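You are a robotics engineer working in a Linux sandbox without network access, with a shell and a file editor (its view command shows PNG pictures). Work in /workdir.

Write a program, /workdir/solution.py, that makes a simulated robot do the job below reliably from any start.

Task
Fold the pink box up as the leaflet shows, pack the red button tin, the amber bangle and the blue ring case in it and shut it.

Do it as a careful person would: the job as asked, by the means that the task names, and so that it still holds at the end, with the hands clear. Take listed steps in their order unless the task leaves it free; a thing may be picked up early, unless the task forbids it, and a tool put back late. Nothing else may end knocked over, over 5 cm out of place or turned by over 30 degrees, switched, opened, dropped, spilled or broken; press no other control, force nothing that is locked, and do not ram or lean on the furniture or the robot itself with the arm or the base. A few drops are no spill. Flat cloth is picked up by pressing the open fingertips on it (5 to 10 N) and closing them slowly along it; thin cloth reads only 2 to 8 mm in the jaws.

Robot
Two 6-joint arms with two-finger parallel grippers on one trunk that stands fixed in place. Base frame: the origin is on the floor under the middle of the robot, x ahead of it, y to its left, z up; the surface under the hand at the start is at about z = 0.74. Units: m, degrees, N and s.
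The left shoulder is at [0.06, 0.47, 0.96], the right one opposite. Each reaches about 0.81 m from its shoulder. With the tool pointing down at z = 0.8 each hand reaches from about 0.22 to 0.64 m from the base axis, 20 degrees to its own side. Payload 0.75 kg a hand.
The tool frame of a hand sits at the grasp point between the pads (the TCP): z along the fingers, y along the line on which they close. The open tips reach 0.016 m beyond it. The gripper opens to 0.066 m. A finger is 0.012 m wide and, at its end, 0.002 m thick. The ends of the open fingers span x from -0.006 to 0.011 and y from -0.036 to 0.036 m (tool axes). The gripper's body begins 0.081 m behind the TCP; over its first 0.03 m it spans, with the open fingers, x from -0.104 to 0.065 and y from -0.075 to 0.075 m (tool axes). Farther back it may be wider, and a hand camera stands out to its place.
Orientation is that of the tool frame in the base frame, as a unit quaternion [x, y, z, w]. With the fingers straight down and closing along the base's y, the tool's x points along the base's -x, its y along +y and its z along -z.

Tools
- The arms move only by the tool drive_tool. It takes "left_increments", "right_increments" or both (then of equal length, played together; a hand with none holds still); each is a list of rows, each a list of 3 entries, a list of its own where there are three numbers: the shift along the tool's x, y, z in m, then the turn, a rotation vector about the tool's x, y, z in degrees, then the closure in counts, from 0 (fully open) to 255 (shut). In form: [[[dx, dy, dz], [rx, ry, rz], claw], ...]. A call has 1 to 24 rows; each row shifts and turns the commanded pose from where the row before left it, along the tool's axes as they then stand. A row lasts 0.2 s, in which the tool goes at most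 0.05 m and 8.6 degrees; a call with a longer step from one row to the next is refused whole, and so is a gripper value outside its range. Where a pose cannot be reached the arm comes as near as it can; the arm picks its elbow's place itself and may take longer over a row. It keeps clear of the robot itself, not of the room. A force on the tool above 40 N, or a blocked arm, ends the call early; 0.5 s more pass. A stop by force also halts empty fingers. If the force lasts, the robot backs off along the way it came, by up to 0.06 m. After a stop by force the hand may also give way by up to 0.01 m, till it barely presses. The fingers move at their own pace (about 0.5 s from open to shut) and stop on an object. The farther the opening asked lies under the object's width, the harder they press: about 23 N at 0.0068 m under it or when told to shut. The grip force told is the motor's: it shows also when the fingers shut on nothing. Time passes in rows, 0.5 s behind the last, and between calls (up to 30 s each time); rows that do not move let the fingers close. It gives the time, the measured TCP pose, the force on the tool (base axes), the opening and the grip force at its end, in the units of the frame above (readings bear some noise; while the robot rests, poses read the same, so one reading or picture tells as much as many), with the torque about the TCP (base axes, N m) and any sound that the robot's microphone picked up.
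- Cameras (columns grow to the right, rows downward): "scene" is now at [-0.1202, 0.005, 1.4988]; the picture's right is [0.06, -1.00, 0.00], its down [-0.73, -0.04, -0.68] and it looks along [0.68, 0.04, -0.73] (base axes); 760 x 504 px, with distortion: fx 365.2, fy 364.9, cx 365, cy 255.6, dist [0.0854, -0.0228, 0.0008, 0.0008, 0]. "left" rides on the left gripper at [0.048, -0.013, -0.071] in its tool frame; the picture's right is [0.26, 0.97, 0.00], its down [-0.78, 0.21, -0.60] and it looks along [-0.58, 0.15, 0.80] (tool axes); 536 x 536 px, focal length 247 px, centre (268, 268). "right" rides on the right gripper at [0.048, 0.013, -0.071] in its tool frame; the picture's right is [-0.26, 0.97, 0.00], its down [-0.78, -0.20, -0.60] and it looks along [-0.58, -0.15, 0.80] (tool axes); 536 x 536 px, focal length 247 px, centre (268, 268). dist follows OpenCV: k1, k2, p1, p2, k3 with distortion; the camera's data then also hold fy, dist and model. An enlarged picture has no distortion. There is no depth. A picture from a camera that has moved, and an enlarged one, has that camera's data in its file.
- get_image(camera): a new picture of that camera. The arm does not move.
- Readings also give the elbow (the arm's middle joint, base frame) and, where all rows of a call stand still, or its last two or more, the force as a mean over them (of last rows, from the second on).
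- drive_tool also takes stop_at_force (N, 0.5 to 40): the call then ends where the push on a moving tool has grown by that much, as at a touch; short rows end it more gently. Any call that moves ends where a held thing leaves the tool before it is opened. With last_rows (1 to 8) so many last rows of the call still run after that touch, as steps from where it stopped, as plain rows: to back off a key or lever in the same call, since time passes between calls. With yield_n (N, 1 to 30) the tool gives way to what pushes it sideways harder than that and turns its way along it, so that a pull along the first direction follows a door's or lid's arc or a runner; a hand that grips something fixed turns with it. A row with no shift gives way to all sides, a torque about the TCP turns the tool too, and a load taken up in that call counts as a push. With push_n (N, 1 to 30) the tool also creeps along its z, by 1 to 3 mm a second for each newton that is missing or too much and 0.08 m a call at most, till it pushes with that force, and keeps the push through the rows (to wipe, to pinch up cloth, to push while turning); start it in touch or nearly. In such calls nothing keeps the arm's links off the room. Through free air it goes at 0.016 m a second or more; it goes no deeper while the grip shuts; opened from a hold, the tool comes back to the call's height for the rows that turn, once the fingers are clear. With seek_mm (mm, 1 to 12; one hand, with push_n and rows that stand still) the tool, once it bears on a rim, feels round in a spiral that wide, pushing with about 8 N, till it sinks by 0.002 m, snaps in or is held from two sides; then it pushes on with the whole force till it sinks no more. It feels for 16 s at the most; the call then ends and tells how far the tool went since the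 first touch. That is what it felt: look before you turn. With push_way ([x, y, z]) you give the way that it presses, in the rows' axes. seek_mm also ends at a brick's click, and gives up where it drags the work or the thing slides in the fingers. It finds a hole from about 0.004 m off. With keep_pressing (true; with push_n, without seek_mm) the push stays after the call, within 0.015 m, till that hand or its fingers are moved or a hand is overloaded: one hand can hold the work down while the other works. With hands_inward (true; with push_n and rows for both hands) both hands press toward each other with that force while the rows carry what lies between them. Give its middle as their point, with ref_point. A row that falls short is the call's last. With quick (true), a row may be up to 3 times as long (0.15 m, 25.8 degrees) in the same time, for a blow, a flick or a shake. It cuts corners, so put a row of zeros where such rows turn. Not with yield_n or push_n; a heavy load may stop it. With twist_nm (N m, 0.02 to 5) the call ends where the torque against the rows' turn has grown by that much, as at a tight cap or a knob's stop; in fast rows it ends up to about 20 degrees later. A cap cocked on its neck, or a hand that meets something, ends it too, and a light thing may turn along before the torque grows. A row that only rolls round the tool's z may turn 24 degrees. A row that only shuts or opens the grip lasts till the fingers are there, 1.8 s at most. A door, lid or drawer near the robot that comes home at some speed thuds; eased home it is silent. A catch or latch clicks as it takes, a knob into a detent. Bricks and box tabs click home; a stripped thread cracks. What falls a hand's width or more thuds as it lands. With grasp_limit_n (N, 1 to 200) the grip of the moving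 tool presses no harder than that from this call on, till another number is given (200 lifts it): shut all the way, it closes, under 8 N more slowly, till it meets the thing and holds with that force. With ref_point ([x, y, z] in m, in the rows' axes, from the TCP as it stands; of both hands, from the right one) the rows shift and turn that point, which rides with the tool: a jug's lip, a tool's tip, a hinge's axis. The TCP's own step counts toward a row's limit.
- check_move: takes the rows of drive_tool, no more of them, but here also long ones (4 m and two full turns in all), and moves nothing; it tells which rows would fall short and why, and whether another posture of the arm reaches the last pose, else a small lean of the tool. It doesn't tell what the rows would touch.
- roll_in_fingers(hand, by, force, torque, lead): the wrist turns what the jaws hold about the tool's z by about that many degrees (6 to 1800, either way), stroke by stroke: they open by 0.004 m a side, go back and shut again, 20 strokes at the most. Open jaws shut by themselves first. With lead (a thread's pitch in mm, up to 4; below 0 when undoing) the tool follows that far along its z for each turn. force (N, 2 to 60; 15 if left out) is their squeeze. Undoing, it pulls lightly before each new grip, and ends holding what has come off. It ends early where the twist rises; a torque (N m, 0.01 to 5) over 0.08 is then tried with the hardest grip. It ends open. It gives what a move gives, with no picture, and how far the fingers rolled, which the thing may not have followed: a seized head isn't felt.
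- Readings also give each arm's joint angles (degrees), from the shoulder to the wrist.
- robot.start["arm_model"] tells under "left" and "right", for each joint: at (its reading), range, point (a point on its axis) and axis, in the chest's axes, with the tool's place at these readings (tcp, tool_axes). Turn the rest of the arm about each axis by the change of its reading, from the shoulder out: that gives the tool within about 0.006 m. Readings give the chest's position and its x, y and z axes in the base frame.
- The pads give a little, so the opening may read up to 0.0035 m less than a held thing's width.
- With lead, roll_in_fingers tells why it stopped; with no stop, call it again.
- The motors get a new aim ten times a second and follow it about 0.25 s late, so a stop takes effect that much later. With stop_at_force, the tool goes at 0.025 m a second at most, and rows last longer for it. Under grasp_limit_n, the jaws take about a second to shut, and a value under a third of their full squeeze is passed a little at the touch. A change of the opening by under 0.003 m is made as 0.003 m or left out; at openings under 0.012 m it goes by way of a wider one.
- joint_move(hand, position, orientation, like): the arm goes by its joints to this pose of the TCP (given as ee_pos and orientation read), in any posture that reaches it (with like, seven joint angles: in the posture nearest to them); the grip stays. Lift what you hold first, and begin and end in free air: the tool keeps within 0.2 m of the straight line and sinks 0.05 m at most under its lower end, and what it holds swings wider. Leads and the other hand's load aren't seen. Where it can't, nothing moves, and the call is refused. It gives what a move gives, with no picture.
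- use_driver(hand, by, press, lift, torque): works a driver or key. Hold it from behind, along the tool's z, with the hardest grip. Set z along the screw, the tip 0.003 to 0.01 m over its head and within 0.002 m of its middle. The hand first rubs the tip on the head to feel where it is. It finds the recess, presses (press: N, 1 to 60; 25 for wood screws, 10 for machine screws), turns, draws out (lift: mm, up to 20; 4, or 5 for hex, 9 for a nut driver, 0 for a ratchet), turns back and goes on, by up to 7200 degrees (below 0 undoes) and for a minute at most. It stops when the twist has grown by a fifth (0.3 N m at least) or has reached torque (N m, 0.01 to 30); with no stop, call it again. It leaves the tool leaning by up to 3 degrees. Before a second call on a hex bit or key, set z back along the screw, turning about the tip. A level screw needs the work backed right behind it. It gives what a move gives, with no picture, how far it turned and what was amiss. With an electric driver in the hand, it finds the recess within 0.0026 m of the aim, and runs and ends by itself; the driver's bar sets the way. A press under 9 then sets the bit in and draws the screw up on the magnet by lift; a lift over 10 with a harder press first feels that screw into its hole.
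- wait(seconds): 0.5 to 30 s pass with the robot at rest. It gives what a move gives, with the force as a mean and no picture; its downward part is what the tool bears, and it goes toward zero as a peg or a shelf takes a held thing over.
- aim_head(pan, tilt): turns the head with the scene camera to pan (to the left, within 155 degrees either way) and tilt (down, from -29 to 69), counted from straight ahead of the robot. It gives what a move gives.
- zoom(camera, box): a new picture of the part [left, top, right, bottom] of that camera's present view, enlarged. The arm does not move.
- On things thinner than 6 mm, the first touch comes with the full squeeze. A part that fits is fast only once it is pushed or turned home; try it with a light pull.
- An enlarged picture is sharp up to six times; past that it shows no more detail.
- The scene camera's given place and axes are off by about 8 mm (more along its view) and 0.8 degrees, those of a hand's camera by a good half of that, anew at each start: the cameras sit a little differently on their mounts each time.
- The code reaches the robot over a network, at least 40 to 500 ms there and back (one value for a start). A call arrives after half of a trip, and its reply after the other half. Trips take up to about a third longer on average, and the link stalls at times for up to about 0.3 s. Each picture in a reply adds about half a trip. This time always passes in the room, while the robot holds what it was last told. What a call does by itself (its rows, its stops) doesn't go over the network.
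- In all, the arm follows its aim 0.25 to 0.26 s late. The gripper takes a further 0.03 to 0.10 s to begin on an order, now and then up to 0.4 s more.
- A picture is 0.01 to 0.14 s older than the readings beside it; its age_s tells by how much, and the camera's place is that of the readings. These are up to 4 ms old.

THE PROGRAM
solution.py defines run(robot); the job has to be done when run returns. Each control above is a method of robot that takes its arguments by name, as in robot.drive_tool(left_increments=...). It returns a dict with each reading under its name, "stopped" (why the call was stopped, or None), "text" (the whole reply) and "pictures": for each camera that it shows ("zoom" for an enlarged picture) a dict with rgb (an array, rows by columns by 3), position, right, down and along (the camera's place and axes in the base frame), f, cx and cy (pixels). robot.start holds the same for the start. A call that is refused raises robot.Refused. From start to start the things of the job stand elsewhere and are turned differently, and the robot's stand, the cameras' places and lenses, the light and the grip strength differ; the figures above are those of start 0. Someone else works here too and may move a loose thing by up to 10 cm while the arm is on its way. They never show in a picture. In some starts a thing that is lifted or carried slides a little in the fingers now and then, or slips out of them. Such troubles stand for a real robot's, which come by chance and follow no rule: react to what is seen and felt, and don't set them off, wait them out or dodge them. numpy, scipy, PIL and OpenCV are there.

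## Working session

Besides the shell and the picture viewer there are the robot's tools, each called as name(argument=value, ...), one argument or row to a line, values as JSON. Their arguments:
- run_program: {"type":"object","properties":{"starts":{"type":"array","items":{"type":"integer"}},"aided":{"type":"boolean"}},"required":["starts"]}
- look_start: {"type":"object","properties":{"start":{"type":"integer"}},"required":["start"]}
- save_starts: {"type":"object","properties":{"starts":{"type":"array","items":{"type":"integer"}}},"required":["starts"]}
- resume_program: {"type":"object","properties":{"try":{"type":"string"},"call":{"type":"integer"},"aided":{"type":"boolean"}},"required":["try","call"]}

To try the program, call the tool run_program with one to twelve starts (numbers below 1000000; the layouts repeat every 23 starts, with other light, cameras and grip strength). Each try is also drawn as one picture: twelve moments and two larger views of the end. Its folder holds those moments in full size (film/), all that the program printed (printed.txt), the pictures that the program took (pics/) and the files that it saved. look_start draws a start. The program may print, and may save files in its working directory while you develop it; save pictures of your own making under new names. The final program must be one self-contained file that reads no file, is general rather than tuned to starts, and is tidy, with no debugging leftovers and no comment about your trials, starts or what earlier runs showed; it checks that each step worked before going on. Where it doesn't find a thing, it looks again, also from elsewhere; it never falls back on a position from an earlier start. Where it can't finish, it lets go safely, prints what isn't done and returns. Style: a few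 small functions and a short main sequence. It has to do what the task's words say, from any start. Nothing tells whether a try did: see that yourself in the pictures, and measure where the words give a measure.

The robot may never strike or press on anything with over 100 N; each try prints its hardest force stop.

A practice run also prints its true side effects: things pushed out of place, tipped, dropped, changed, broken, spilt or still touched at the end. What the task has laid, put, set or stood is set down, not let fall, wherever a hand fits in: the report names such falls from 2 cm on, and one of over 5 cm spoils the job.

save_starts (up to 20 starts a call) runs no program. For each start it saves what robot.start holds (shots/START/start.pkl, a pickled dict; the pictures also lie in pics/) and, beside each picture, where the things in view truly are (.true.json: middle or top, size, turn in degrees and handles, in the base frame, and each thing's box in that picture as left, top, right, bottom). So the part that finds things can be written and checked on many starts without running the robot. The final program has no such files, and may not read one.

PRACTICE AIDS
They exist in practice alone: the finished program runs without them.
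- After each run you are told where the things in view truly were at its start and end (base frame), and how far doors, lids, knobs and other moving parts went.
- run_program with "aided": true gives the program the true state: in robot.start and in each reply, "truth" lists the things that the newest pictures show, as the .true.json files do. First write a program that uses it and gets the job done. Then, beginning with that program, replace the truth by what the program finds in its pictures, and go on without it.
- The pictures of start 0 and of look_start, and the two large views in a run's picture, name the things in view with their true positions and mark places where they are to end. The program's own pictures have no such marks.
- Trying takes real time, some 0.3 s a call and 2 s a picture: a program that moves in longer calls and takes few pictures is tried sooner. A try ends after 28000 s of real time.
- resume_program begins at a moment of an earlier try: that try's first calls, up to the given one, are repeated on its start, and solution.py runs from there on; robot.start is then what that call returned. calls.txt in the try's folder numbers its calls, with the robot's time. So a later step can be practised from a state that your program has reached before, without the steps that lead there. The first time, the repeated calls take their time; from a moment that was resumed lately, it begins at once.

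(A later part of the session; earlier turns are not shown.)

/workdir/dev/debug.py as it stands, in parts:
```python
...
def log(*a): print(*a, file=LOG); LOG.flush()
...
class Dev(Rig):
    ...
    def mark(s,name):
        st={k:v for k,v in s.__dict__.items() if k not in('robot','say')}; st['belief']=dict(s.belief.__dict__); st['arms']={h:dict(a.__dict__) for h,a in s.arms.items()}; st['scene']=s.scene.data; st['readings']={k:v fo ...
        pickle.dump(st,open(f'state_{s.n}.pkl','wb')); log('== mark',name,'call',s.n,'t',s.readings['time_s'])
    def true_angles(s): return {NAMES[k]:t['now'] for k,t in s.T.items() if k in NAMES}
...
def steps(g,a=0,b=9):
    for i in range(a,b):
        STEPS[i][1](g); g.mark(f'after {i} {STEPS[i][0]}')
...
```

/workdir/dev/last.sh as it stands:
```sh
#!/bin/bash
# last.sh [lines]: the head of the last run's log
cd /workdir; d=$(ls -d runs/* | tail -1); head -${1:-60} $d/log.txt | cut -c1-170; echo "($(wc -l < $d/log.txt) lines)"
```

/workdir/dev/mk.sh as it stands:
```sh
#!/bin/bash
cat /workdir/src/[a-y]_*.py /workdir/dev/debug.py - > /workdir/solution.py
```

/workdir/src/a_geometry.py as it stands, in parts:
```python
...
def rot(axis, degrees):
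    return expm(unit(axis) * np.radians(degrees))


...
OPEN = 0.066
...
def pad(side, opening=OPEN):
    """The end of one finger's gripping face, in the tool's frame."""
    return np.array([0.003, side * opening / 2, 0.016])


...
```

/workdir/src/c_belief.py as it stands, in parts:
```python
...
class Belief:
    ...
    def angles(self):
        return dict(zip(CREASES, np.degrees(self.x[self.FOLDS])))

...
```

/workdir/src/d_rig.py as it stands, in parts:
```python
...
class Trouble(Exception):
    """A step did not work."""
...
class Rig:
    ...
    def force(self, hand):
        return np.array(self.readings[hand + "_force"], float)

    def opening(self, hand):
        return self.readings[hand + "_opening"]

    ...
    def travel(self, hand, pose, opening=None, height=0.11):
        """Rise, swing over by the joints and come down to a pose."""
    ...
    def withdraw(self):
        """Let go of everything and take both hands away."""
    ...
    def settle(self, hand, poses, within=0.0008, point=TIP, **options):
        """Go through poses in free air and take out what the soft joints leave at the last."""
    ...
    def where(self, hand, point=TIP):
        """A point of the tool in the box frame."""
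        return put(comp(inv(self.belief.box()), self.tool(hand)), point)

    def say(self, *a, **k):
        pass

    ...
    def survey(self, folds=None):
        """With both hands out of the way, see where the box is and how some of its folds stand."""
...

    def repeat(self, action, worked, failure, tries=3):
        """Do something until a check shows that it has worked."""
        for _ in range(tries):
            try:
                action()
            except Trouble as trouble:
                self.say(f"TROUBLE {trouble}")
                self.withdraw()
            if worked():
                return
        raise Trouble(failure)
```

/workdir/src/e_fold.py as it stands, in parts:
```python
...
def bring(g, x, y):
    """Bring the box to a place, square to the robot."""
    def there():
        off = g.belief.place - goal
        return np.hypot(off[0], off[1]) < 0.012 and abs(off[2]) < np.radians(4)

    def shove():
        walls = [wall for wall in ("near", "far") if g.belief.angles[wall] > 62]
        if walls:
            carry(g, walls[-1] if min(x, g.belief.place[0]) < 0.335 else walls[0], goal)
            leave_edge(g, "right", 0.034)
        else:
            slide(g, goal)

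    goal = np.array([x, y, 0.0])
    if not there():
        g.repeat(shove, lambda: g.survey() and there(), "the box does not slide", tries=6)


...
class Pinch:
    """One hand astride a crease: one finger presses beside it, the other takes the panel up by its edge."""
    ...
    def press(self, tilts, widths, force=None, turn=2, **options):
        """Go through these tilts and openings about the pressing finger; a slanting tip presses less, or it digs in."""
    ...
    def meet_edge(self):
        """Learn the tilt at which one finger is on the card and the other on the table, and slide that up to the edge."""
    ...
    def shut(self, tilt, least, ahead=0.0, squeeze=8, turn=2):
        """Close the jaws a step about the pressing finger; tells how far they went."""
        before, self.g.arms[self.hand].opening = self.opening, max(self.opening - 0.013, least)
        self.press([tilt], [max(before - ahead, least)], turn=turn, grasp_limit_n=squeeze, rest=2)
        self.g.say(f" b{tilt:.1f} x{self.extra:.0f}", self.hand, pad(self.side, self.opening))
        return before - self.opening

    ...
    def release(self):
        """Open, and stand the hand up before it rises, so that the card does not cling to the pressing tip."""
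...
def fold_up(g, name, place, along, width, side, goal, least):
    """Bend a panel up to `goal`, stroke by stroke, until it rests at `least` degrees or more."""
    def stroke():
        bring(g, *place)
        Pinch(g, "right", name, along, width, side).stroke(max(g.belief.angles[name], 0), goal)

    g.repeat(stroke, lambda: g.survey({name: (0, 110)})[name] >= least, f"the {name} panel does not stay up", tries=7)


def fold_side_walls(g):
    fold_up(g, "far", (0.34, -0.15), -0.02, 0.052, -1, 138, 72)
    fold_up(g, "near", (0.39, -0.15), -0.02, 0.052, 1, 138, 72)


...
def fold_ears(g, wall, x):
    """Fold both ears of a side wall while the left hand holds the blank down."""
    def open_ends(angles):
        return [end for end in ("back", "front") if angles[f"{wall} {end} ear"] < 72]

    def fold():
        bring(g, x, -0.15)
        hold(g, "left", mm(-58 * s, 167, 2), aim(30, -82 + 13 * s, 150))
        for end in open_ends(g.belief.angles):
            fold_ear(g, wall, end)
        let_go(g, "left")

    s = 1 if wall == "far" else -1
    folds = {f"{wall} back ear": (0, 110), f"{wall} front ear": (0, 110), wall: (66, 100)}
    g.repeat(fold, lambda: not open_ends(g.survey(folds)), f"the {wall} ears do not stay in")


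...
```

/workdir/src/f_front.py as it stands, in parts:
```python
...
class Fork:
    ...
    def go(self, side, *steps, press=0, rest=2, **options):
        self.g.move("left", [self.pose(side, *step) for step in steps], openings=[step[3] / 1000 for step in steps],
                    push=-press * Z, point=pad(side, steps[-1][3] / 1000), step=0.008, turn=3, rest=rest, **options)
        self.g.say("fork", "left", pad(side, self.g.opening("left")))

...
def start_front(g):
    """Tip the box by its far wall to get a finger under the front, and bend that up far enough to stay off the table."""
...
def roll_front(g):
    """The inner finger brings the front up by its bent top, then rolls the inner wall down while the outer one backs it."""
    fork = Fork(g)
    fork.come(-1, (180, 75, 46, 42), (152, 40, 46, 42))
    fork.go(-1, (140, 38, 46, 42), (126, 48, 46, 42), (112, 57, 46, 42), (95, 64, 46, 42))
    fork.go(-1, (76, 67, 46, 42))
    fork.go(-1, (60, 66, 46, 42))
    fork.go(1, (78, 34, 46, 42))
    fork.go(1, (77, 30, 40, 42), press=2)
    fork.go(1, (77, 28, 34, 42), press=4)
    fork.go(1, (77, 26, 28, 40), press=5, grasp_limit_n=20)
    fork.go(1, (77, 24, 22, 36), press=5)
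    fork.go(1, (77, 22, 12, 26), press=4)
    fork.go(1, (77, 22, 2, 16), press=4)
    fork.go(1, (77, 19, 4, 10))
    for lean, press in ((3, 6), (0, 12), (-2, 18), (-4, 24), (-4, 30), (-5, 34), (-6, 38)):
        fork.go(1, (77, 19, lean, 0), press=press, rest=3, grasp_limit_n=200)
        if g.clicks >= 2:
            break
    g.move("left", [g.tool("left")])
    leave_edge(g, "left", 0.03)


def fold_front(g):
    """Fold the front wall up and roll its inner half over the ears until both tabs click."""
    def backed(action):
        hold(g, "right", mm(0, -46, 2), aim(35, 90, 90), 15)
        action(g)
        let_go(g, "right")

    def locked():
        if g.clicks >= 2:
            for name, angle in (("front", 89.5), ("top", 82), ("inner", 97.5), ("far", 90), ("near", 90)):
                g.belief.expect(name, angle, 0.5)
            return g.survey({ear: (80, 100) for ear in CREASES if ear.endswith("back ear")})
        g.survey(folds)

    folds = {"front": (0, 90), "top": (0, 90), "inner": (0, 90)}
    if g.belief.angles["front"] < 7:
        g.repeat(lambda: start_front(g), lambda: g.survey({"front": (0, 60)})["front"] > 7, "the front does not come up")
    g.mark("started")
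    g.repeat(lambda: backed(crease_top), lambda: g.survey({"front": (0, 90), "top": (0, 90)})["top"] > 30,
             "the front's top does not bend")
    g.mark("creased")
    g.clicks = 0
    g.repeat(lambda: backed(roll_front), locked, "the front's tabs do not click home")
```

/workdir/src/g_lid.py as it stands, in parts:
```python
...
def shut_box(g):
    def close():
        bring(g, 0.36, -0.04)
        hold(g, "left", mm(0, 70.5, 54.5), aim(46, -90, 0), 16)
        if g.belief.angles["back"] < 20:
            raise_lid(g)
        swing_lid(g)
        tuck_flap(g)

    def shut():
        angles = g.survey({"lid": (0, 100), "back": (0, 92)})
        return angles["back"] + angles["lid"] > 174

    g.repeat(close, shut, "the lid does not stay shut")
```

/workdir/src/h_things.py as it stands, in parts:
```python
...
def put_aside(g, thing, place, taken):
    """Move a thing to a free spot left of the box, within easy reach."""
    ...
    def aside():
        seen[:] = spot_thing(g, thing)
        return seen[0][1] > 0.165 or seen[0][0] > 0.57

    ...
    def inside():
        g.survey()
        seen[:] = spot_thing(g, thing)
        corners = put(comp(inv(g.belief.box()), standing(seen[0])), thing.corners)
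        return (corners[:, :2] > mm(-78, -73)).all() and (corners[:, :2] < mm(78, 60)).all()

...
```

```bash
cd /workdir && grep -l "click" runs/*/log.txt; f=$(grep -l "click, click" runs/*/log.txt | tail -1); grep -B22 -A4 "click, click" $f | cut -c1-170 | tail -32
```

```text
runs/050_start5/log.txt
runs/071_start0/log.txt
301 fork    l [ 6.  94.8 66.2] F[-1.  2.  1.] op41/0 top=63 front=55 box[-3  1  1]0 
302 fork    l [ 5.8 75.5 70.6] F[-2.  4.  2.] op41/0 top=65 front=68 box[-3  1  1]0 
303 fork    l [ 6.2 58.9 70.3] F[-3.  3.  2.] op41/0 inner=3.4 top=69 nFE=88 front=77 fFE=87 box[-3  1  1]0 
304 fork    l [ 7.6 77.9 38.6] F[-2.  6.  3.] op42/0 top=62 nFE=102 front=88 fFE=99 box[-3  1  1]0 
305 fork    l [ 7.7 75.4 36.4] F[-1.  5.  6.] op42/1 near=81 inner=7.8 top=63 nFE=109 front=92 fFE=106 far=82 box[-3  1  1]0 
306 fork    l [ 8.4 76.7 36.8] F[-4. 11. 12.] op41/0 near=83 inner=18 top=61 nFE=110 fFE=107 far=83 box[-3  1  1]0 
307 fork    l [ 8.6 77.5 36.8] F[-6. 15. 18.] op41/0 near=84 inner=30 top=58 far=84 box[-3  1  1]0 
308 fork    l [ 9.3 75.2 40.2] F[-6. 13. 20.] op38/0 near=85 inner=33 far=85 box[-3  0  1]0 
309 fork    l [ 9.1 74.4 42.8] F[-3.  8. 20.] op30/13 near=87 inner=69 top=38 nFE=105 front=91 fFE=103 far=86 box[-3  0  1]0 
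310 fork    l [ 4.5 76.1 23.3] F[-2.  4.  2.] op16/2 near=89 inner=77 top=88 nFE=90 front=89 fFE=90 far=89 box[-3  0  1]0 
== mark rolled call 310 t 789.9
311 fork    l [ 3.6 75.8 21.9] F[ 4. -7.  0.] op13/17 inner=89 top=80 box[-3  0  1]0 
312 fork    l [ 3.6 76.1 22.5] F[ 1. -4.  7.] op8/28 inner=107 top=71 front=90 box[-3  1  1]1 
313 fork    l [ 3.7 76.1 22.3] F[-1.  1. 13.] op7/24 inner=106 top=74 box[-3  1  1]1 
314 fork    l [ 3.7 75.9 22.4] F[-1.  2. 20.] op7/25 inner=104 top=77 box[-3  1  1]1 
315 fork    l [ 3.9 76.2 22.2] F[-2.  4. 24.] op7/26 inner=100 top=80 box[-3  1  1]1 
   TEXT 316 heard: click, click
316 fork    l [ 4.1 76.6 18.8] F[-0. -0. 27.] op7/25 inner=98 top=83 box[-3  1  1]1 
320 see     top=82 front=90 box[-3  1  1]1 
324 see      box[-3  1  1]0 
== mark end call 324 t 815.3
```

View /workdir/runs/071_start0/fit_293.jpg

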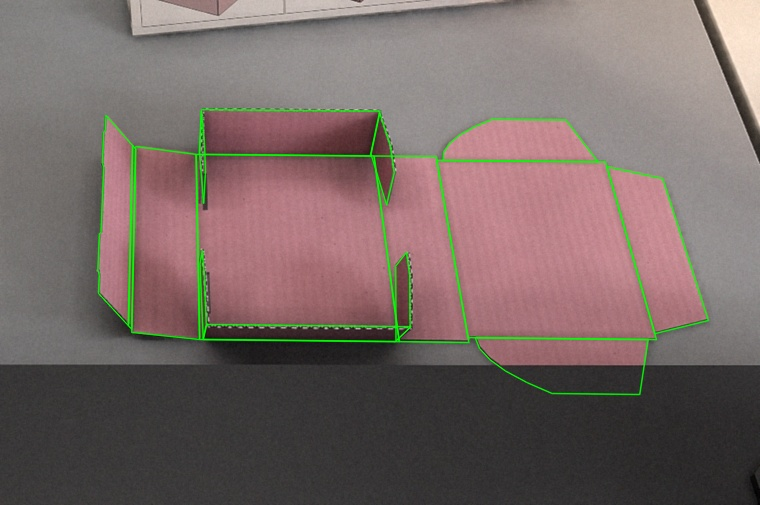

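```bash
cd /workdir && cat src/h_things.py
```

```text
# ---------------------------------------------------------------- moving the things

LEANS = (0, 13, -13, 26, -26, 39, -39)
ASIDE = [np.array([x, y]) for x in np.arange(0.3, 0.57, 0.02) for y in np.arange(0.19, 0.36, 0.02)]


def spot_thing(g, thing):
    """Where a thing stands, and points of the table that other things take up."""
    for hand in HANDS:
        g.park(hand)
    picture = g.close_up([[x, y, TABLE] for x in (0.22, 0.7) for y in (-0.13, 0.44)])
    camera = g.belief.camera("scene", picture)
    place = find_thing(picture, camera, thing)
    for x, y in ((0.3, 0.3), (0.3, 0.05), (0.45, 0.15), (0.45, 0.35)):
        if place is None:
            g.travel("left", (np.array([x, y, TABLE + 0.2]), aim(0, 0, 90)), OPEN)
            place = see_thing(g, thing)
    if place is None:
        raise Trouble(f"the {thing.name} is not to be seen")
    hue, colour, light = picture.colours()
    taken = PLAN[sample(((colour > 0.3) & (light > 0.3) & (hue < 300)) * 1.0, picture.project(camera, PLAN + 0.01 * Z)) > 0.9]
    taken = taken[np.linalg.norm(taken[:, :2] - place[:2], axis=1) > 0.042]
    g.say(f"spotted {thing.name}", thing=thing, place=place)
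    return place, cKDTree(np.vstack([taken, put(g.belief.box(), card_points(g.belief.angles))])[:, :2])


def see_thing(g, thing):
    picture = g.picture("left")
    return find_thing(picture, g.belief.camera("left", picture, g.joints("left")), thing)


def holding(thing, place, lean):
    """The pose of the tool that holds a thing which stands at (x, y, yaw)."""
    axes = rot(Y, lean) @ aim(0, 0, 90)
    return comp(standing(place), (thing.grip - axes @ TIP, axes))


def ease(thing, place, lean):
    """How easily the left arm holds a thing there and lifts it."""
    p, R = holding(thing, place, lean)
    return min(comfort("left", [(p, R), (p + 0.08 * Z, R)]), 8)


def choose_grip(thing, place, taken):
    """The way round and the lean at which the arm is at ease and the fingers have room."""
    def merit(choice):
        fingers = put(holding(thing, *choice), np.vstack([finger(side, thing.wide, length) for side in (1, -1)
                                                          for length in (0.015, 0.03, 0.045)]))
        room = min(1000 * taken.query(fingers[:, :2])[0].min(), 12)
        return 5 * ease(thing, *choice) + 2 * room - abs(choice[1]) + np.cos(choice[0][2])

    turns = np.radians(np.arange(0, 360, 90 if thing.square else 30)) + place[2] * thing.square
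    return max(((np.r_[place[:2], turn], lean) for turn in turns for lean in LEANS), key=merit)


def holds(g, thing):
    return abs(g.opening("left") - thing.width) < min(0.7 * thing.width, 0.008)


def pick(g, thing, place, lean):
    """Come over a thing, line up on it with the hand's camera and grip it."""
    for _ in range(4):
        p, R = holding(thing, place, lean)
        g.travel("left", (p - 0.055 * R[:, 2], R), thing.wide, height=0.1 if g.arms["left"].pose[0][2] > 0.86 else 0)
        seen = see_thing(g, thing)
        g.say(f"over {thing.name}", thing=thing, place=seen)
        if seen is None or np.linalg.norm(seen[:2] - place[:2]) > 0.03:
            raise Trouble(f"the {thing.name} has moved")
        turn = (seen[2] - place[2] + np.pi / 4) % (np.pi / 2) - np.pi / 4
        off, place = np.linalg.norm(seen[:2] - place[:2]), np.r_[seen[:2], place[2] + turn * thing.square]
        if off < 0.006:
            break
    p, R = holding(thing, place, lean)
    g.settle("left", [(p - 0.03 * R[:, 2], R)], within=0.0015)
    g.move("left", [(p, R)], step=0.01, rest=2)
    g.grip("left", 0, grasp_limit_n=18, rest=7)
    g.say("picked", "left")
    if not holds(g, thing):
        raise Trouble(f"the {thing.name} is not in the fingers")


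def set_down(g, thing, place, lean, height):
    """Carry the held thing low, at this height, and stand it at (x, y, yaw)."""
    p, R = holding(thing, place, lean)
    if not (g.travel("left", (p + height * Z, R), height=height) and holds(g, thing)
            and g.move("left", [(p + 0.002 * Z, R)], step=0.012, rest=2)):
        raise Trouble(f"the {thing.name} slipped out")
    g.say("set", "left")
    g.grip("left", min(thing.width + 0.014, OPEN), grasp_limit_n=200, rest=3)
    g.shift("left", -0.07 * R[:, 2])


def put_aside(g, thing, place, taken):
    """Move a thing to a free spot left of the box, within easy reach."""
    def merit(goal):
        room = min(taken.query(goal[:2])[0], 0.075)
        reach = max(np.linalg.norm(goal[:2] - shoulder("left")[:2]) - 0.53, 0)
        return ease(thing, goal, lean) / 100 + room - reach - 0.05 * np.linalg.norm(goal[:2] - place[:2])

    place, lean = choose_grip(thing, place, taken)
    goal = max((np.r_[spot, place[2]] for spot in ASIDE), key=merit)
    pick(g, thing, place, lean)
    set_down(g, thing, goal, lean, 0.038)


def clear_table(g):
    """Take the things out of the way of the folding."""
    def aside():
        seen[:] = spot_thing(g, thing)
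        return seen[0][1] > 0.165 or seen[0][0] > 0.57

    seen = []
    for thing in THINGS:
        if not aside():
            g.repeat(lambda: put_aside(g, thing, *seen), aside, f"the {thing.name} stays in the way", tries=5)


def pack(g, thing):
    def inside():
        g.survey()
        seen[:] = spot_thing(g, thing)
        corners = put(comp(inv(g.belief.box()), standing(seen[0])), thing.corners)
        return (corners[:, :2] > mm(-78, -73)).all() and (corners[:, :2] < mm(78, 60)).all()

    def put_in():
        place, lean = choose_grip(thing, *seen)
        if abs(lean) > 15:
            return put_aside(g, thing, *seen)
        pick(g, thing, place, lean)
        set_down(g, thing, np.r_[put(g.belief.box(), thing.slot)[:2], g.belief.place[2]], lean, 0.07)

    seen = []
    if not inside():
        g.repeat(put_in, inside, f"the {thing.name} does not go in", tries=6)


def pack_things(g):
    bring(g, 0.35, 0.03)
    for thing in THINGS:
        pack(g, thing)
```

```bash
cd /workdir && python3 - <<'E'
def sub(f,*pairs):
    s=open(f).read()
    for a,b in pairs:
        assert a in s,(f,a)
        s=s.replace(a,b)
    open(f,'w').write(s)
open('dev/sub.py','w').write('''def sub(f,*pairs):
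    s=open('/workdir/src/'+f).read()
    for a,b in pairs:
        assert s.count(a)==1,(f,s.count(a),a)
        s=s.replace(a,b)
    open('/workdir/src/'+f,'w').write(s)
''')
exec(open('dev/sub.py').read())
s=open('src/d_rig.py').read(); a=s.index('    def repeat(')
open('src/d_rig.py','w').write(s[:a]+'''    def until(self, done, action, failure, tries=3):
        """Do something, again if need be, until a check shows that it is done."""
        while not done():
            if not tries:
                raise Trouble(failure)
            tries -= 1
            try:
                action()
            except Trouble as trouble:
                self.say(f"TROUBLE {trouble}")
                self.withdraw()
''')
sub('e_fold.py',
('g.repeat(shove, lambda: g.survey() and there(), ','g.until(lambda: g.survey() and there(), shove, '),
('g.repeat(stroke, lambda: g.survey({name: (0, 110)})[name] >= least, f"the {name} panel does not stay up", tries=7)','g.until(lambda: g.survey({name: (0, 110)})[name] >= least, stroke, f"the {name} panel does not stay up", tries=9)'),
('0.052, -1, 138, 72)','0.052, -1, 154, 84)'),('0.052, 1, 138, 72)','0.052, 1, 154, 84)'),
('{f"{wall} back ear": (0, 110), f"{wall} front ear": (0, 110), wall: (66, 100)}','{f"{wall} back ear": (-24, 110), f"{wall} front ear": (-24, 110), wall: (70, 100)}'),
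('g.repeat(fold, lambda: not open_ends(g.survey(folds)), ','g.until(lambda: not open_ends(g.survey(folds)), fold, '))
sub('f_front.py',
('''    if g.belief.angles["front"] < 7:
        g.repeat(lambda: start_front(g), lambda: g.survey({"front": (0, 60)})["front"] > 7, "the front does not come up")
''','''    g.until(lambda: g.survey({"front": (0, 60)})["front"] > 7, lambda: start_front(g), "the front does not come up")
'''),
('''g.repeat(lambda: backed(crease_top), lambda: g.survey({"front": (0, 90), "top": (0, 90)})["top"] > 30,
             "the''','''g.until(lambda: g.survey({"front": (0, 90), "top": (0, 90)})["top"] > 30, lambda: backed(crease_top),
            "the'''),
('g.repeat(lambda: backed(roll_front), locked, ','g.until(locked, lambda: backed(roll_front), '),
('''    for lean, press in ((3, 6), (0, 12), (-2, 18), (-4, 24), (-4, 30), (-5, 34), (-6, 38)):
        fork.go(1, (77, 19, lean, 0), press=press, rest=3, grasp_limit_n=200)
        if g.clicks >= 2:
            break
''','''    for lean, press in ((3, 6), (0, 12), (-2, 18), (-4, 24), (-4, 28), (-5, 32), (-6, 36)):
        if g.clicks >= 2 or g.opening("left") > 0.018 or g.force("left")[2] > 33:
            break
        fork.go(1, (77, 19, lean, 0), press=press, rest=3, grasp_limit_n=200)
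'''))
sub('g_lid.py',('g.repeat(close, shut, ','g.until(shut, close, '))
sub('h_things.py',
('''        if not aside():
            g.repeat(lambda: put_aside(g, thing, *seen), aside, ''','''        g.until(aside, lambda: put_aside(g, thing, *seen), '''),
('''    if not inside():
        g.repeat(put_in, inside, ''','''    g.until(inside, put_in, '''))
E
cp runs/069_start0/state_189.pkl dev/state.pkl; dev/mk.sh <<'E'
def main(g):
    steps(g,3,9)
E
```

```text
(no output)
```

resume_program(
  try="069_start0",
  call=189,
  aided=true,
)

```text
start 0: the program ran to its end; ended at 1599 s after 499 calls; force stops 1, the hardest at 48 N; side effects: none; picture: runs/072_start0/film.png
truly, at the start (base frame, m): pink box middle [0.363, -0.201, 0.741], turned -179.0 degrees; red button tin middle [0.335, 0.09, 0.749], turned -156.0 degrees; pink box inside top [0.363, -0.202, 0.742], turned -179.0 degrees; amber bangle middle [0.491, 0.152, 0.749], turned -136.0 degrees; blue ring case middle [0.355, 0.227, 0.752], turned 24.0 degrees; pink box front wall middle [0.362, -0.099, 0.741], turned to -0.0 degrees (shut 90.0, open 0.0); pink box wall top middle [0.361, -0.069, 0.741], turned to -0.0 degrees (shut 90.0, open 0.0); pink box right front ear middle [0.249, -0.1, 0.741], turned to -0.0 degrees (shut 90.0, open 0.0); pink box inner wall middle [0.361, -0.041, 0.741], turned to -0.0 degrees (shut 90.0, open 0.0); pink box right side middle [0.251, -0.202, 0.741], turned to -0.0 degrees (shut 90.0, open 0.0); pink box left front ear middle [0.474, -0.097, 0.741], turned to -0.0 degrees (shut 90.0, open 0.0); pink box left side middle [0.476, -0.199, 0.741], turned to -0.0 degrees (shut 90.0, open 0.0); pink box back wall middle [0.365, -0.303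, 0.741], turned to -0.0 degrees (shut 90.0, open 0.0); pink box right back ear middle [0.253, -0.304, 0.741], turned to 0.0 degrees (shut 90.0, open 0.0); pink box left back ear middle [0.477, -0.3, 0.741], turned to 0.0 degrees (shut 90.0, open 0.0); pink box lid middle [0.366, -0.4, 0.741], turned to 0.0 degrees (shut 90.0, open 0.0)
truly, at the end (base frame, m): pink box middle [0.399, -0.013, 0.741], turned -175.0 degrees; red button tin middle [0.523, 0.292, 0.749], turned -156.0 degrees; pink box inside top [0.399, -0.014, 0.743], turned -175.0 degrees; amber bangle middle [0.481, 0.193, 0.749], turned -140.0 degrees; blue ring case middle [0.355, 0.227, 0.752], turned 24.0 degrees; small folded orange t-shirt middle [0.34, 0.385, 0.771], turned -89.0 degrees; small folded blue t-shirt middle [0.343, 0.389, 0.75], turned -91.0 degrees; pink box lid flap middle [0.426, -0.304, 0.741], turned to 0.1 degrees (shut 90.0, open 0.0); pink box right lid wing middle [0.318, -0.224, 0.751], turned to 27.7 degrees (shut 90.0, open 0.0); pink box lid middle [0.417, -0.212, 0.741], turned to 0.0 degrees (shut 90.0, open 0.0); pink box wall top middle [0.392, 0.06, 0.794], turned to 82.4 degrees (shut 90.0, open 0.0); pink box right front ear middle [0.335, 0.054, 0.768], turned to 89.6 degrees (shut 90.0, open 0.0); pink box front wall middle [0.392, 0.063, 0.768], turned to 89.5 degrees (shut 90.0, open 0.0); pink box inner wall middle [0.392, 0.056, 0.769], turned to 96.7 degrees (shut 90.0, open 0.0); pink box right back ear middle [0.348, -0.093, 0.768], turned to 84.7 degrees (shut 90.0, open 0.0); pink box left lid wing middle [0.519, -0.206, 0.741], turned to 0.2 degrees (shut 90.0, open 0.0)
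truly, parts that move: pink box front wall turns from 90 (shut) to 0 (open) degrees: -0 at the start, -1.8 to 90.6 on the way, 89.5 at the end; pink box wall top turns from 90 (shut) to 0 (open) degrees: -0 at the start, -0.1 to 100.4 on the way, 82.4 at the end; pink box right front ear turns from 90 (shut) to 0 (open) degrees: -0 at the start, -27.9 to 149.7 on the way, 89.6 at the end; pink box inner wall turns from 90 (shut) to 0 (open) degrees: -0 at the start, -0 to 107.7 on the way, 96.7 at the end; pink box right side turns from 90 (shut) to 0 (open) degrees: -0 at the start, -0 to 148.3 on the way, 89.2 at the end; pink box left front ear turns from 90 (shut) to 0 (open) degrees: -0 at the start, -15 to 149.9 on the way, 89.6 at the end; pink box left side turns from 90 (shut) to 0 (open) degrees: -0 at the start, -0 to 143.2 on the way, 89.2 at the end; pink box back wall turns from 90 (shut) to 0 (open) degrees: -0 at the start, -0.9 to 0.5 on the way, -0 at the end
```

```bash
cd /workdir && dev/last.sh 400 | grep -v "felt\| b[0-9-]\|held\| hold \|gripped\|0.000  at" | cut -c1-140 | head -130
```

```text
190 measured 407 0.98 0.000 <far 80/80> at[ 391 -149    1]  box[ 2 -2  1]-1 
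208 wiped x7 r [ 91.  -25.1   8.5] F[ 6.  5. 14.] op30/0 far=92 box[ 3 -1  1]-0 
209 wiped x6 r [ 80.6 -27.1  12.7] F[ 3.  1. 21.] op23/0 far=117 box[ 2 -2  1]-0 
210 wiped x1 r [ 71.2 -28.6  13.1] F[ 2. -2. 22.] op16/0 far=137 box[ 1 -2  1]-0 
211 wiped x4 r [ 68.9 -28.4  11.7] F[ 7.  3. 12.] op13/6 fFE=-7.3 far=142 fBE=-7.4 box[ 1 -2  1]-0 
217 measured 320 0.93 0.000 <far 85/85> at[ 323 -156    0] far=85 box[ 2 -2  1]0 
218 measured 319 0.93 0.000 <near 74/73> at[ 323 -156    0]  box[ 2 -2  1]0 
233 wiped x6 r [-100.5  -26.7    8. ] F[-2.  0. 26.] op30/0 near=84 box[ 0 -3  1]-0 
234 wiped x1 r [-91.1 -26.1  12.5] F[-4. -0. 27.] op23/0 near=105 box[ 0 -3  1]-0 
235 wiped x-5 r [-81.4 -25.2  12.9] F[-6. -2. 23.] op15/0 near=127 box[ 0 -3  1]-0 
236 wiped x-5 r [-78.1 -25.3   9.8] F[ 0.  1. -0.] op10/22 nFE=-7.8 near=141 nBE=-7.8 box[ 0 -3  1]-0 
247 measured 403 0.98 0.000 <near 80/78> at[ 395 -152   -1] near=78 box[ 3 -1  1]-0 
255 wiped x3 r [-96.4 -24.6   7.4] F[-2. -1. 27.] op29/0 near=86 box[ 2 -2  1]-0 
256 wiped x-2 r [-87.7 -23.9  12.1] F[-4. -2. 26.] op21/0 near=107 box[ 2 -2  1]-0 
257 wiped x-5 r [-79.2 -23.1  13.1] F[-4. -1. 20.] op15/0 near=129 box[ 2 -2  1]-0 
258 wiped x-7 r [-77.1 -23.    8.8] F[-6. -3. 18.] op9/18 nFE=-7.7 near=141 nBE=-7.7 box[ 2 -2  1]-0 
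264 measured 438 0.98 0.000 <near 82/80> at[ 395 -151   -1] near=80 box[ 3 -2  1]-0 
272 wiped x2 r [-94.2 -26.6   7.2] F[-3. -1. 27.] op27/0 near=88 box[ 2 -2  1]-0 
273 wiped x-2 r [-86.7 -25.8  11.9] F[-4. -0. 25.] op21/0 near=108 box[ 2 -2  1]-0 
274 wiped x-7 r [-77.8 -25.1  12.4] F[-5. -2. 22.] op14/0 near=130 box[ 2 -2  1]-0 
275 wiped x-7 r [-74.8 -25.    9.5] F[ 2. -1.  3.] op10/23 nFE=-19 near=145 nBE=-19 box[ 2 -2  1]-0 
286 measured 474 0.98 0.001 <near 90/88> at[ 401 -150   -1] nFE=-11 near=88 nBE=-11 box[ 3 -2  1]0 
== mark after 3 the side walls call 286 t 665.0
287 measured 510 0.98 0.000 <nBE -10/-11> <nFE -10/-11> <near 90/88> at[ 401 -150   -1]  box[ 3 -2  1]0 
305 turned  r [-67.9 -42.5  35.8] F[ 3.  1. -2.] op2/14 nBE=149 box[ 3 -2  2]-1 
315 turned  r [-68.3  41.5  34.8] F[ 3.  3. -2.] op2/14 nFE=150 box[ 3 -2  1]-1 
324 measured 497 0.98 0.000 <nBE 84/85> <nFE 88/85> <near 90/89> at[ 385 -151   -1] nFE=85 near=89 box[ 3 -1  2]-0 
325 measured 495 0.98 0.000 <fBE 2/-0> <fFE -0/-0> <far 84/84> at[ 385 -150   -1]  box[ 3 -2  2]-0 
342 turned  r [ 66.4 -39.8  36.4] F[-3. -1.  0.] op2/14 far=90 fBE=150 box[ 2 -2  2]-1 1
351 turned  r [67.7 42.4 35.5] F[-2. -2. -1.] op2/14 fFE=150 box[ 2 -2  3]-1 
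360 measured 369 0.96 0.000 <fBE 86/86> <fFE 92/84> <far 86/86> at[ 334 -148    0] fFE=84 far=86 box[ 3 -1  2]0 
== mark after 4 the ears call 360 t 876.8
361 measured 365 0.96 0.000 <front 0/-1> at[ 334 -148    0]  box[ 3 -1  2]0 
366 tipped  r [88.4  0.  53.6] F[ 1.  1. -2.] op2/14 far=83 box[ 6  0 15]0 6
370 fork    l [ 54.6 172.7   3.3] F[-3.  2.  2.] op40/0  box[ 8  2 17]0 7
372 fork    l [ 57.2 146.2  58. ] F[ 1. -0. -4.] op40/1 front=32 top=9.0 inner=8.1 far=89 box[ 3 -2  1]-1 
374 fork    l [ 54.4 167.7  12.7] F[ 0. -1.  1.] op40/0 front=16 box[ 3 -2  1]-1 
375 fork    l [ 55.2 214.4  59. ] F[ 3. -3. -2.] op40/0  box[ 3 -2  1]0 
381 measured 333 0.94 0.000 <front 17/16> at[ 324 -113    0] far=86 box[ 3 -1  1]0 
== mark started call 381 t 931.6
382 measured 335 0.94 0.000 <front 17/16> <top -0/1> at[ 324 -113    0]  box[ 3 -1  1]0 
391 fork    l [ 3.2 82.9 88.9] F[-3.  7. -0.] op40/1 front=81 top=5.8 nFE=89 inner=5.0 near=87 fFE=88 box[ 3 -1  1]0 
393 fork    l [ 0.5 96.2 52.2] F[ 3. -5. -2.] op44/1 front=49 box[ 3 -1  1]0 
394 fork    l [  2.1 107.6  24.1] F[ 2. -3.  1.] op41/2 front=34 top=10 inner=8.6 box[ 3 -1  1]0 
395 fork    l [  1.9 117.1   1.1] F[-1.  0. 11.] op35/2 top=45 inner=16 box[ 3 -1  1]0 
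396 fork    l [  1.7 118.8   0.9] F[-1.  5. 15.] op21/1 top=59 box[ 3 -1  1]0 
397 fork    l [  1.9 118.9   1.2] F[-4.  9. 15.] op12/0 top=84 box[ 3 -1  1]0 
399 fork    l [  2.  118.8   1.2] F[ 1. -1.  8.] op49/0 top=49 inner=5.2 box[ 3 -1  1]0 
400 fork    l [ 1.  98.1 99.9] F[ 0. -1. -2.] op66/0 front=11 box[ 3 -1  1]0 
405 measured 336 0.94 0.000 <front 11/11> <top 54/49> at[ 325 -112    0]  box[ 3 -1  1]0 
== mark creased call 405 t 1001.2
406 measured 338 0.94 0.000 <front 12/11> <top 54/49> <inner -0/5> at[ 325 -112    0]  box[ 3 -1  1]0 
413 fork    l [ 5.8 95.6 64.9] F[-1.  3.  2.] op42/0 front=52 top=63 box[ 3 -1  1]0 
414 fork    l [ 5.7 75.7 68.3] F[-2.  2.  2.] op42/0 front=68 box[ 3 -1  1]0 
415 fork    l [ 6.1 59.7 67.4] F[-2.  3.  2.] op42/0 front=79 box[ 3 -1  1]0 
416 fork    l [ 5.7 78.1 34.9] F[-2.  3.  2.] op42/0 front=87 fFE=92 box[ 3 -1  1]0 
417 fork    l [ 5.3 77.7 30.4] F[-2.  2.  3.] op42/1 front=89 top=75 nFE=92 inner=12 fFE=94 far=87 box[ 3 -1  1]0 
418 fork    l [ 5.5 78.5 27.3] F[-0.  2.  3.] op42/1 top=85 nFE=94 far=89 box[ 3 -1  1]0 
419 fork    l [ 4.7 78.8 23.7] F[2. 1. 4.] op40/1 top=99 inner=14 near=90 fFE=93 far=90 box[ 3 -1  1]0 
420 fork    l [ 3.9 77.7 23.5] F[-1.  3.  5.] op36/1 top=100 inner=22 box[ 3 -1  1]0 
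421 fork    l [ 3.1 76.  22.7] F[-1.  2.  4.] op26/2 inner=44 box[ 3 -1  1]0 
422 fork    l [ 2.5 75.4 23.4] F[0. 0. 4.] op18/5 inner=60 box[ 3 -1  1]0 
423 fork    l [ 2.6 75.5 23.3] F[ 5. -8.  0.] op16/16 top=97 inner=65 box[ 3 -1  1]0 
424 fork    l [ 1.4 76.4 23.6] F[  4. -10.  10.] op16/16  box[3 0 1]0 
425 fork    l [ 1.2 76.7 24.4] F[ 1. -6. 12.] op16/17  box[2 0 1]0 
426 fork    l [ 1.2 76.9 24.8] F[ 2. -4. 18.] op16/17  box[2 0 1]0 
427 fork    l [ 1.1 77.2 24.5] F[ 3. -5. 21.] op16/17  box[2 1 1]0 
428 fork    l [ 1.1 77.2 24.5] F[ 1. -4. 28.] op16/18  box[2 1 1]0 
429 fork    l [ 1.  77.3 24.5] F[ 1. -3. 28.] op16/17  box[2 1 1]0 
430 fork    l [ 1.  77.6 24.5] F[ 1. -2. 32.] op17/18  box[2 1 1]0 
438 measured 357 0.94 0.000 <front 52/52> <top 69/58> <inner 31/41> at[ 325 -110    1] front=52 top=58 nFE=88 inner=41 near=89 far=86 box[ 3
446 fork    l [ 2.6 92.5 66.2] F[-2.  2.  1.] op42/0  box[ 3 -1  1]-1 
447 fork    l [ 2.8 73.9 68.1] F[-2.  2.  1.] op42/0 front=54 box[ 3 -1  1]-1 
448 fork    l [ 4.8 59.3 67. ] F[-2.  4.  1.] op42/0 front=70 box[ 3 -1  1]-1 
449 fork    l [ 5.1 77.4 35. ] F[-2.  4.  2.] op42/1 front=87 box[ 3 -1  1]-1 
450 fork    l [ 4.6 78.6 28.5] F[-2.  3.  2.] op42/0 front=84 box[ 3 -1  1]-1 
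451 fork    l [ 3.1 78.5 25.6] F[-2.  2.  2.] op42/0 top=62 inner=48 box[ 3 -1  1]-1 
452 fork    l [ 2.3 80.4 22.5] F[-1.  4.  2.] op40/0 front=86 top=70 inner=54 far=88 box[ 3 -1  1]-1 
453 fork    l [ 1.1 80.2 19.2] F[-1.  2.  3.] op37/0 top=78 inner=57 box[ 3 -1  1]-1 
454 fork    l [ 0.1 77.2 19.3] F[-1.  3.  3.] op26/0 top=86 inner=65 box[ 3 -1  1]-1 
455 fork    l [-0.1 75.6 19.8] F[-2.  2.  2.] op17/2 top=91 inner=72 box[ 3 -1  1]-1 
456 fork    l [-0.1 75.4 19.6] F[ 2. -7. -5.] op14/13 top=83 inner=85 box[ 3 -1  1]-1 
457 fork    l [-1.5 76.6 19.8] F[  4. -11.   7.] op13/23 top=81 inner=88 box[2 0 1]0 
458 fork    l [-1.7 76.8 20.7] F[ 3. -5.  9.] op13/23  box[2 1 1]0 
459 fork    l [-1.9 77.1 20.8] F[ 1. -2. 16.] op13/24  box[2 1 1]0 
460 fork    l [-1.8 77.3 20.3] F[-1. -2. 20.] op13/23  box[2 1 1]0 
461 fork    l [-1.8 77.3 20.3] F[ 1. -5. 27.] op13/23  box[2 1 1]0 
462 fork    l [-1.8 77.6 20.2] F[-1.  1. 28.] op13/23  box[2 1 1]0 
463 fork    l [-1.8 77.5 20.1] F[-1.  0. 36.] op13/23  box[2 1 1]0 
471 measured 361 0.93 0.000 <front 91/90> <top 90/71> <inner 8/107> at[ 325 -109    1] top=71 inner=107 box[ 5 -1  1]-1 
478 fork    l [ 2.6 93.2 68.6] F[-2.  2.  1.] op42/0  box[ 5 -1  1]-1 
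479 fork    l [ 2.6 74.4 70.2] F[-2.  2.  1.] op42/0  box[ 5 -1  1]-1 
480 fork    l [ 2.5 58.  69.4] F[-2.  3.  1.] op42/0  box[ 5 -1  1]-1 
481 fork    l [ 2.3 77.  37.3] F[-1.  3.  1.] op42/0  box[ 5 -1  1]-1 
482 fork    l [ 1.7 76.8 30.2] F[-2.  2.  1.] op42/0  box[ 5 -1  1]-1 
483 fork    l [-0.4 79.1 24.7] F[-2.  2.  0.] op42/0  box[ 5 -1  1]-1 
484 fork    l [-0.7 80.1 20.3] F[-1.  2.  1.] op39/0  box[ 5 -1  1]-1 
485 fork    l [-0.6 80.8 18. ] F[-2.  3.  1.] op36/0  box[ 5 -1  1]-1 
486 fork    l [ 0.4 79.7 17.5] F[-2.  4.  1.] op26/0  box[5 0 1]-1 
487 fork    l [ 0.6 79.8 16.5] F[-3.  5. -0.] op16/0  box[5 0 1]-1 
488 fork    l [ 0.1 76.7 17.3] F[ 4. -6. -2.] op10/0  box[5 0 1]-1 
489 fork    l [-0.3 77.7 16.2] F[ 2. -6.  7.] op8/10  box[5 1 1]-1 
490 fork    l [-0.4 78.  16.3] F[ 0. -1.  8.] op8/9  box[5 1 1]-1 
491 fork    l [-0.6 78.4 14.9] F[ 1. -3. 12.] op8/10  box[5 1 1]-1 
492 fork    l [-2.  78.3  9.4] F[ 3. -7. 14.] op7/20 top=81 inner=100 box[5 2 1]-1 
   TEXT 493 heard: click, click
493 fork    l [-1.9 78.3  9.2] F[  5. -11.  20.] op7/20 top=83 inner=98 box[5 2 1]-1 
501 measured 382 0.94 0.000 <fBE 86/86> <nBE 84/85> at[ 329 -106    1]  box[ 2 -1  1]-1 
== mark after 5 the front wall call 501 t 1197.2
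502 measured 376 0.94 0.000 <nW 3/0> at[ 329 -106    1]  box[ 2 -1  1]-1 
   STOP 525 stopped in row 2 (right hand): the force on the tool passed its limit at 48 N (the readings are from after the
525 TROUBLE an arm met something  box[ 0 -2  1]2 
534 measured 450 0.97 0.000 <nW 1/0> at[393 -12   2]  box[ 4 -2  1]-0 
551 measured 452 0.97 0.000 <nW 1/0> at[391 -13   4]  box[ 3 -2  1]0 
567 measured 466 0.97 0.000 <nW 1/0> at[388 -14   5]  box[ 4 -2  1]0 
591 measured 455 0.97 0.000 <nW 1/0> at[390 -12   1]  box[ 3 -1  1]-0 
606 measured 453 0.97 0.000 <nW 1/0> at[387 -13   2]  box[ 4 -1  1]-0 
624 measured 462 0.97 0.000 <nW 1/0> at[388 -13   5]  box[ 4 -1  1]0 
651 measured 460 0.97 0.000 <nW 1/0> at[394 -13   1]  box[ 3 -1  1]0 
668 measured 450 0.97 0.000 <nW 4/4> at[393 -12   3]  box[ 4 -2  1]-0 
688 measured 447 0.97 0.000 <nW 29/28> at[394 -12   5] nW=28 box[ 5 -1  1]-0 
 line 1521, in steps
    STEPS[i][1](g); g.mark(f'after {i} {STEPS[i][0]}')
    ~~~~~~~~~~~^^^
  File "solution.py", line 1042, in fold_wings_and_flap
    fold_up(g, "near wing", (0.395, -0.01), -0.214, 0.0443, 1, 160, 83)
    ~~~~~~~^^^^^^^^^^^^^^^^^^^^^^^^^^^^^^^^^^^^^^^^^^^^^^^^^^^^^^^^^^^^
  File "solution.py", line 1032, in fold_up
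    g.until(lambda: g.survey({name: (0, 110)})[name] >= least, stroke, f"the {name} panel does not stay up", tries=9)
    ~~~~~~~^^^^^^^^^^^^^^^^^^^^^^^^^^^^^^^^^^^^^^^^^^^^^^^^^^^^^^^^^^^^^^^^^^^^^^^^^^^^^^^^^^^^^^^^^^^^^^^^^^^^^^^^^^
```

```bash
cd /workdir && awk '$1>=502 && $1<=690' runs/072_start0/log.txt | cut -c1-110 | grep -v measured | awk 'NR<=34 || NR>66' | head -60; ls runs/072_start0/*.pkl | grep state
```

```text
518 felt    r [-131.3 -215.3   -0.7] F[-0.  2.  6.] op63/0  box[ 4 -1  1]-0 
520 felt    r [-134.6 -217.6   -0.6] F[1. 3. 2.] op63/0  box[ 4 -1  1]-0 
521 felt    r [-118.5 -219.4    0.5] F[-2. -2.  0.] op63/0  box[6 0 1]2 
523  b-2.3 x9 r [-118.5 -221.6   -0.2] F[ 7.  7. 18.] op59/11  box[6 0 1]2 
524  b10.0 x11 r [-110.3 -224.7    9.8] F[ 6.  3. 23.] op47/1  box[ 0 -2  1]2 
524 held     box[ 0 -2  1]2 
525 TROUBLE an arm met something  box[ 0 -2  1]2 
540 felt    r [-130.6 -215.3    0.2] F[ 1. -0.  1.] op65/0  box[ 4 -2  1]-0 
542 felt    r [-134.4 -217.    -0.6] F[1. 2. 3.] op62/0  box[ 4 -2  1]-0 
543 felt    r [-119.3 -218.9   -0.2] F[-1. -2.  2.] op62/0  box[ 6 -1  1]2 
545  b-1.9 x8 r [-119.1 -220.6   -0.1] F[ 8.  6. 20.] op59/11  box[ 5 -1  1]2 
546  b10.0 x9 r [-109.2 -222.2    9.2] F[ 5.  3. 24.] op46/1  box[ 1 -2  1]2 
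546 held     box[ 1 -2  1]2 
555 felt    r [-131.7 -214.5   -0.5] F[-1. -1. 11.] op62/0  box[ 3 -2  1]0 
557 felt    r [-132.8 -214.7   -0.5] F[-0. -1.  8.] op62/1  box[ 3 -2  1]0 
558 felt    r [-130.9 -214.6   -0.5] F[-17.  -5.  19.] op65/7  box[ 3 -2  1]0 
559 felt    r [-119.7 -213.9   -0.7] F[-9. -5. 11.] op63/3  box[ 5 -1  1]1 
561  b-1.9 x4 r [-120.3 -214.7   -0.2] F[ 7.  3. 23.] op60/12  box[ 5 -1  1]1 
562  b10.0 x7 r [-111.  -216.5    9.6] F[ 4.  2. 20.] op48/1  box[ 1 -2  1]1 
562 held     box[ 1 -2  1]1 
580 felt    r [-132.1 -215.2   -0.5] F[-0. -2.  9.] op63/0  box[ 4 -1  1]-0 
582 felt    r [-134.6 -216.6   -0.5] F[0. 1. 3.] op63/0  box[ 4 -1  1]-0 
583 felt    r [-122.3 -217.3   -0.4] F[-4. -1.  5.] op63/1  box[ 5 -1  1]1 
585  b-2.1 x-0 r [-122.  -218.7   -0.5] F[ 4.  2. 32.] op60/11  box[ 4 -1  1]1 
586  b10.0 x6 r [-114.3 -221.2   10. ] F[ 4.  3. 17.] op49/1  box[ 0 -3  1]1 
586 held     box[ 0 -3  1]1 
595 felt    r [-132.1 -215.1   -0.6] F[-1. -1.  9.] op62/1  box[ 3 -1  1]-0 
597 felt    r [-134.6 -216.7   -0.7] F[0. 1. 4.] op62/0  box[ 3 -1  1]-0 
598 felt    r [-120.7 -218.8   -0.5] F[-1. -1.  1.] op62/0  box[5 0 1]1 
600  b-2.2 x6 r [-120.1 -219.6   -0.5] F[ 5.  3. 20.] op60/11  box[5 0 1]1 
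601  b10.0 x9 r [-110.9 -221.2    9.6] F[ 4.  2. 21.] op47/1  box[ 1 -2  1]1 
601 held     box[ 1 -2  1]1 
610 felt    r [-132.9 -214.4   -0.7] F[0. 0. 7.] op62/0  box[ 4 -1  1]-0 
612 felt    r [-134.7 -216.1   -0.5] F[1. 2. 3.] op62/0  box[ 4 -1  1]-0 
runs/072_start0/state_286.pkl
runs/072_start0/state_360.pkl
runs/072_start0/state_381.pkl
runs/072_start0/state_405.pkl
runs/072_start0/state_501.pkl
runs/072_start0/state_688.pkl
```

```bash
cd /workdir && cp runs/072_start0/state_501.pkl dev/state.pkl; dev/mk.sh <<'E'
def trial(g,name,along,width,side,bias,squeeze,roll=0,top=9,turn=3,gap=0.018):
    hand='right'; say=g.say; g.say=lambda *a,**k:None
    p=Pinch(g,hand,name,along,width,side)
    if roll:
        pose0=p.pose
        def pose(tilt,opening=OPEN,lift=0.0):
            P,R=pose0(tilt,opening,lift+0.005*abs(np.sin(np.radians(roll)))); c=pad(-side,opening); R2=R@rot(Y,roll)
            return P+R@c-R2@c,R2
        p.pose=pose
    gap=min(gap,OPEN-width)
    p.foot,p.opening=p.crease-(gap-0.005)*p.out,gap+width
    g.travel(hand,p.pose(-2,p.opening,0.065),p.opening); g.settle(hand,[p.pose(-6,p.opening,0.01)])
    p.meet_edge()
    p.press([p.flat+bias],[p.opening],step=0.002); o0=p.opening; a0=g.true_angles()[name]
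    p.shut(p.tilt,gap,0,squeeze); o1=p.opening; z=g.where(hand,pad(side,o1))[2]; a1=g.true_angles()[name]
    p.shut(top,gap,0,squeeze,turn); o2=p.opening; z2=g.where(hand,pad(side,o2))[2]; a2=g.true_angles()[name]
    log(g.n,f'bias{bias} sq{squeeze} roll{roll} turn{turn}: flat{p.flat:.1f} op {o0*1000:.1f} {o1*1000:.1f} {o2*1000:.1f} z {z*1000:.1f} {z2*1000:.1f} angle {a0} {a1} {a2} slip {(z2-z)*1000-width*1000*np.sin(np.radians(a2-a0)):.1f}')
    p.press([p.flat+1],[p.opening],15); p.release()
    del g.say
def main(g):
    bring(g,0.395,-0.01); g.mark('at wing')
    for bias,sq,roll in ((0,4,0),(0,7,0),(-1.5,4,0),(-1.5,7,0),(-1.5,12,0),(-1.5,17,0),(-1,7,12),(-1,7,-12),(-1,12,12),(-1,12,-12)):
        say=g.say; g.say=lambda *a,**k:None
        g.survey(); bring(g,0.395,-0.01); del g.say
        trial(g,'near wing',-0.214,0.0443,1,bias,sq,roll)
E
```

```text
(no output)
```

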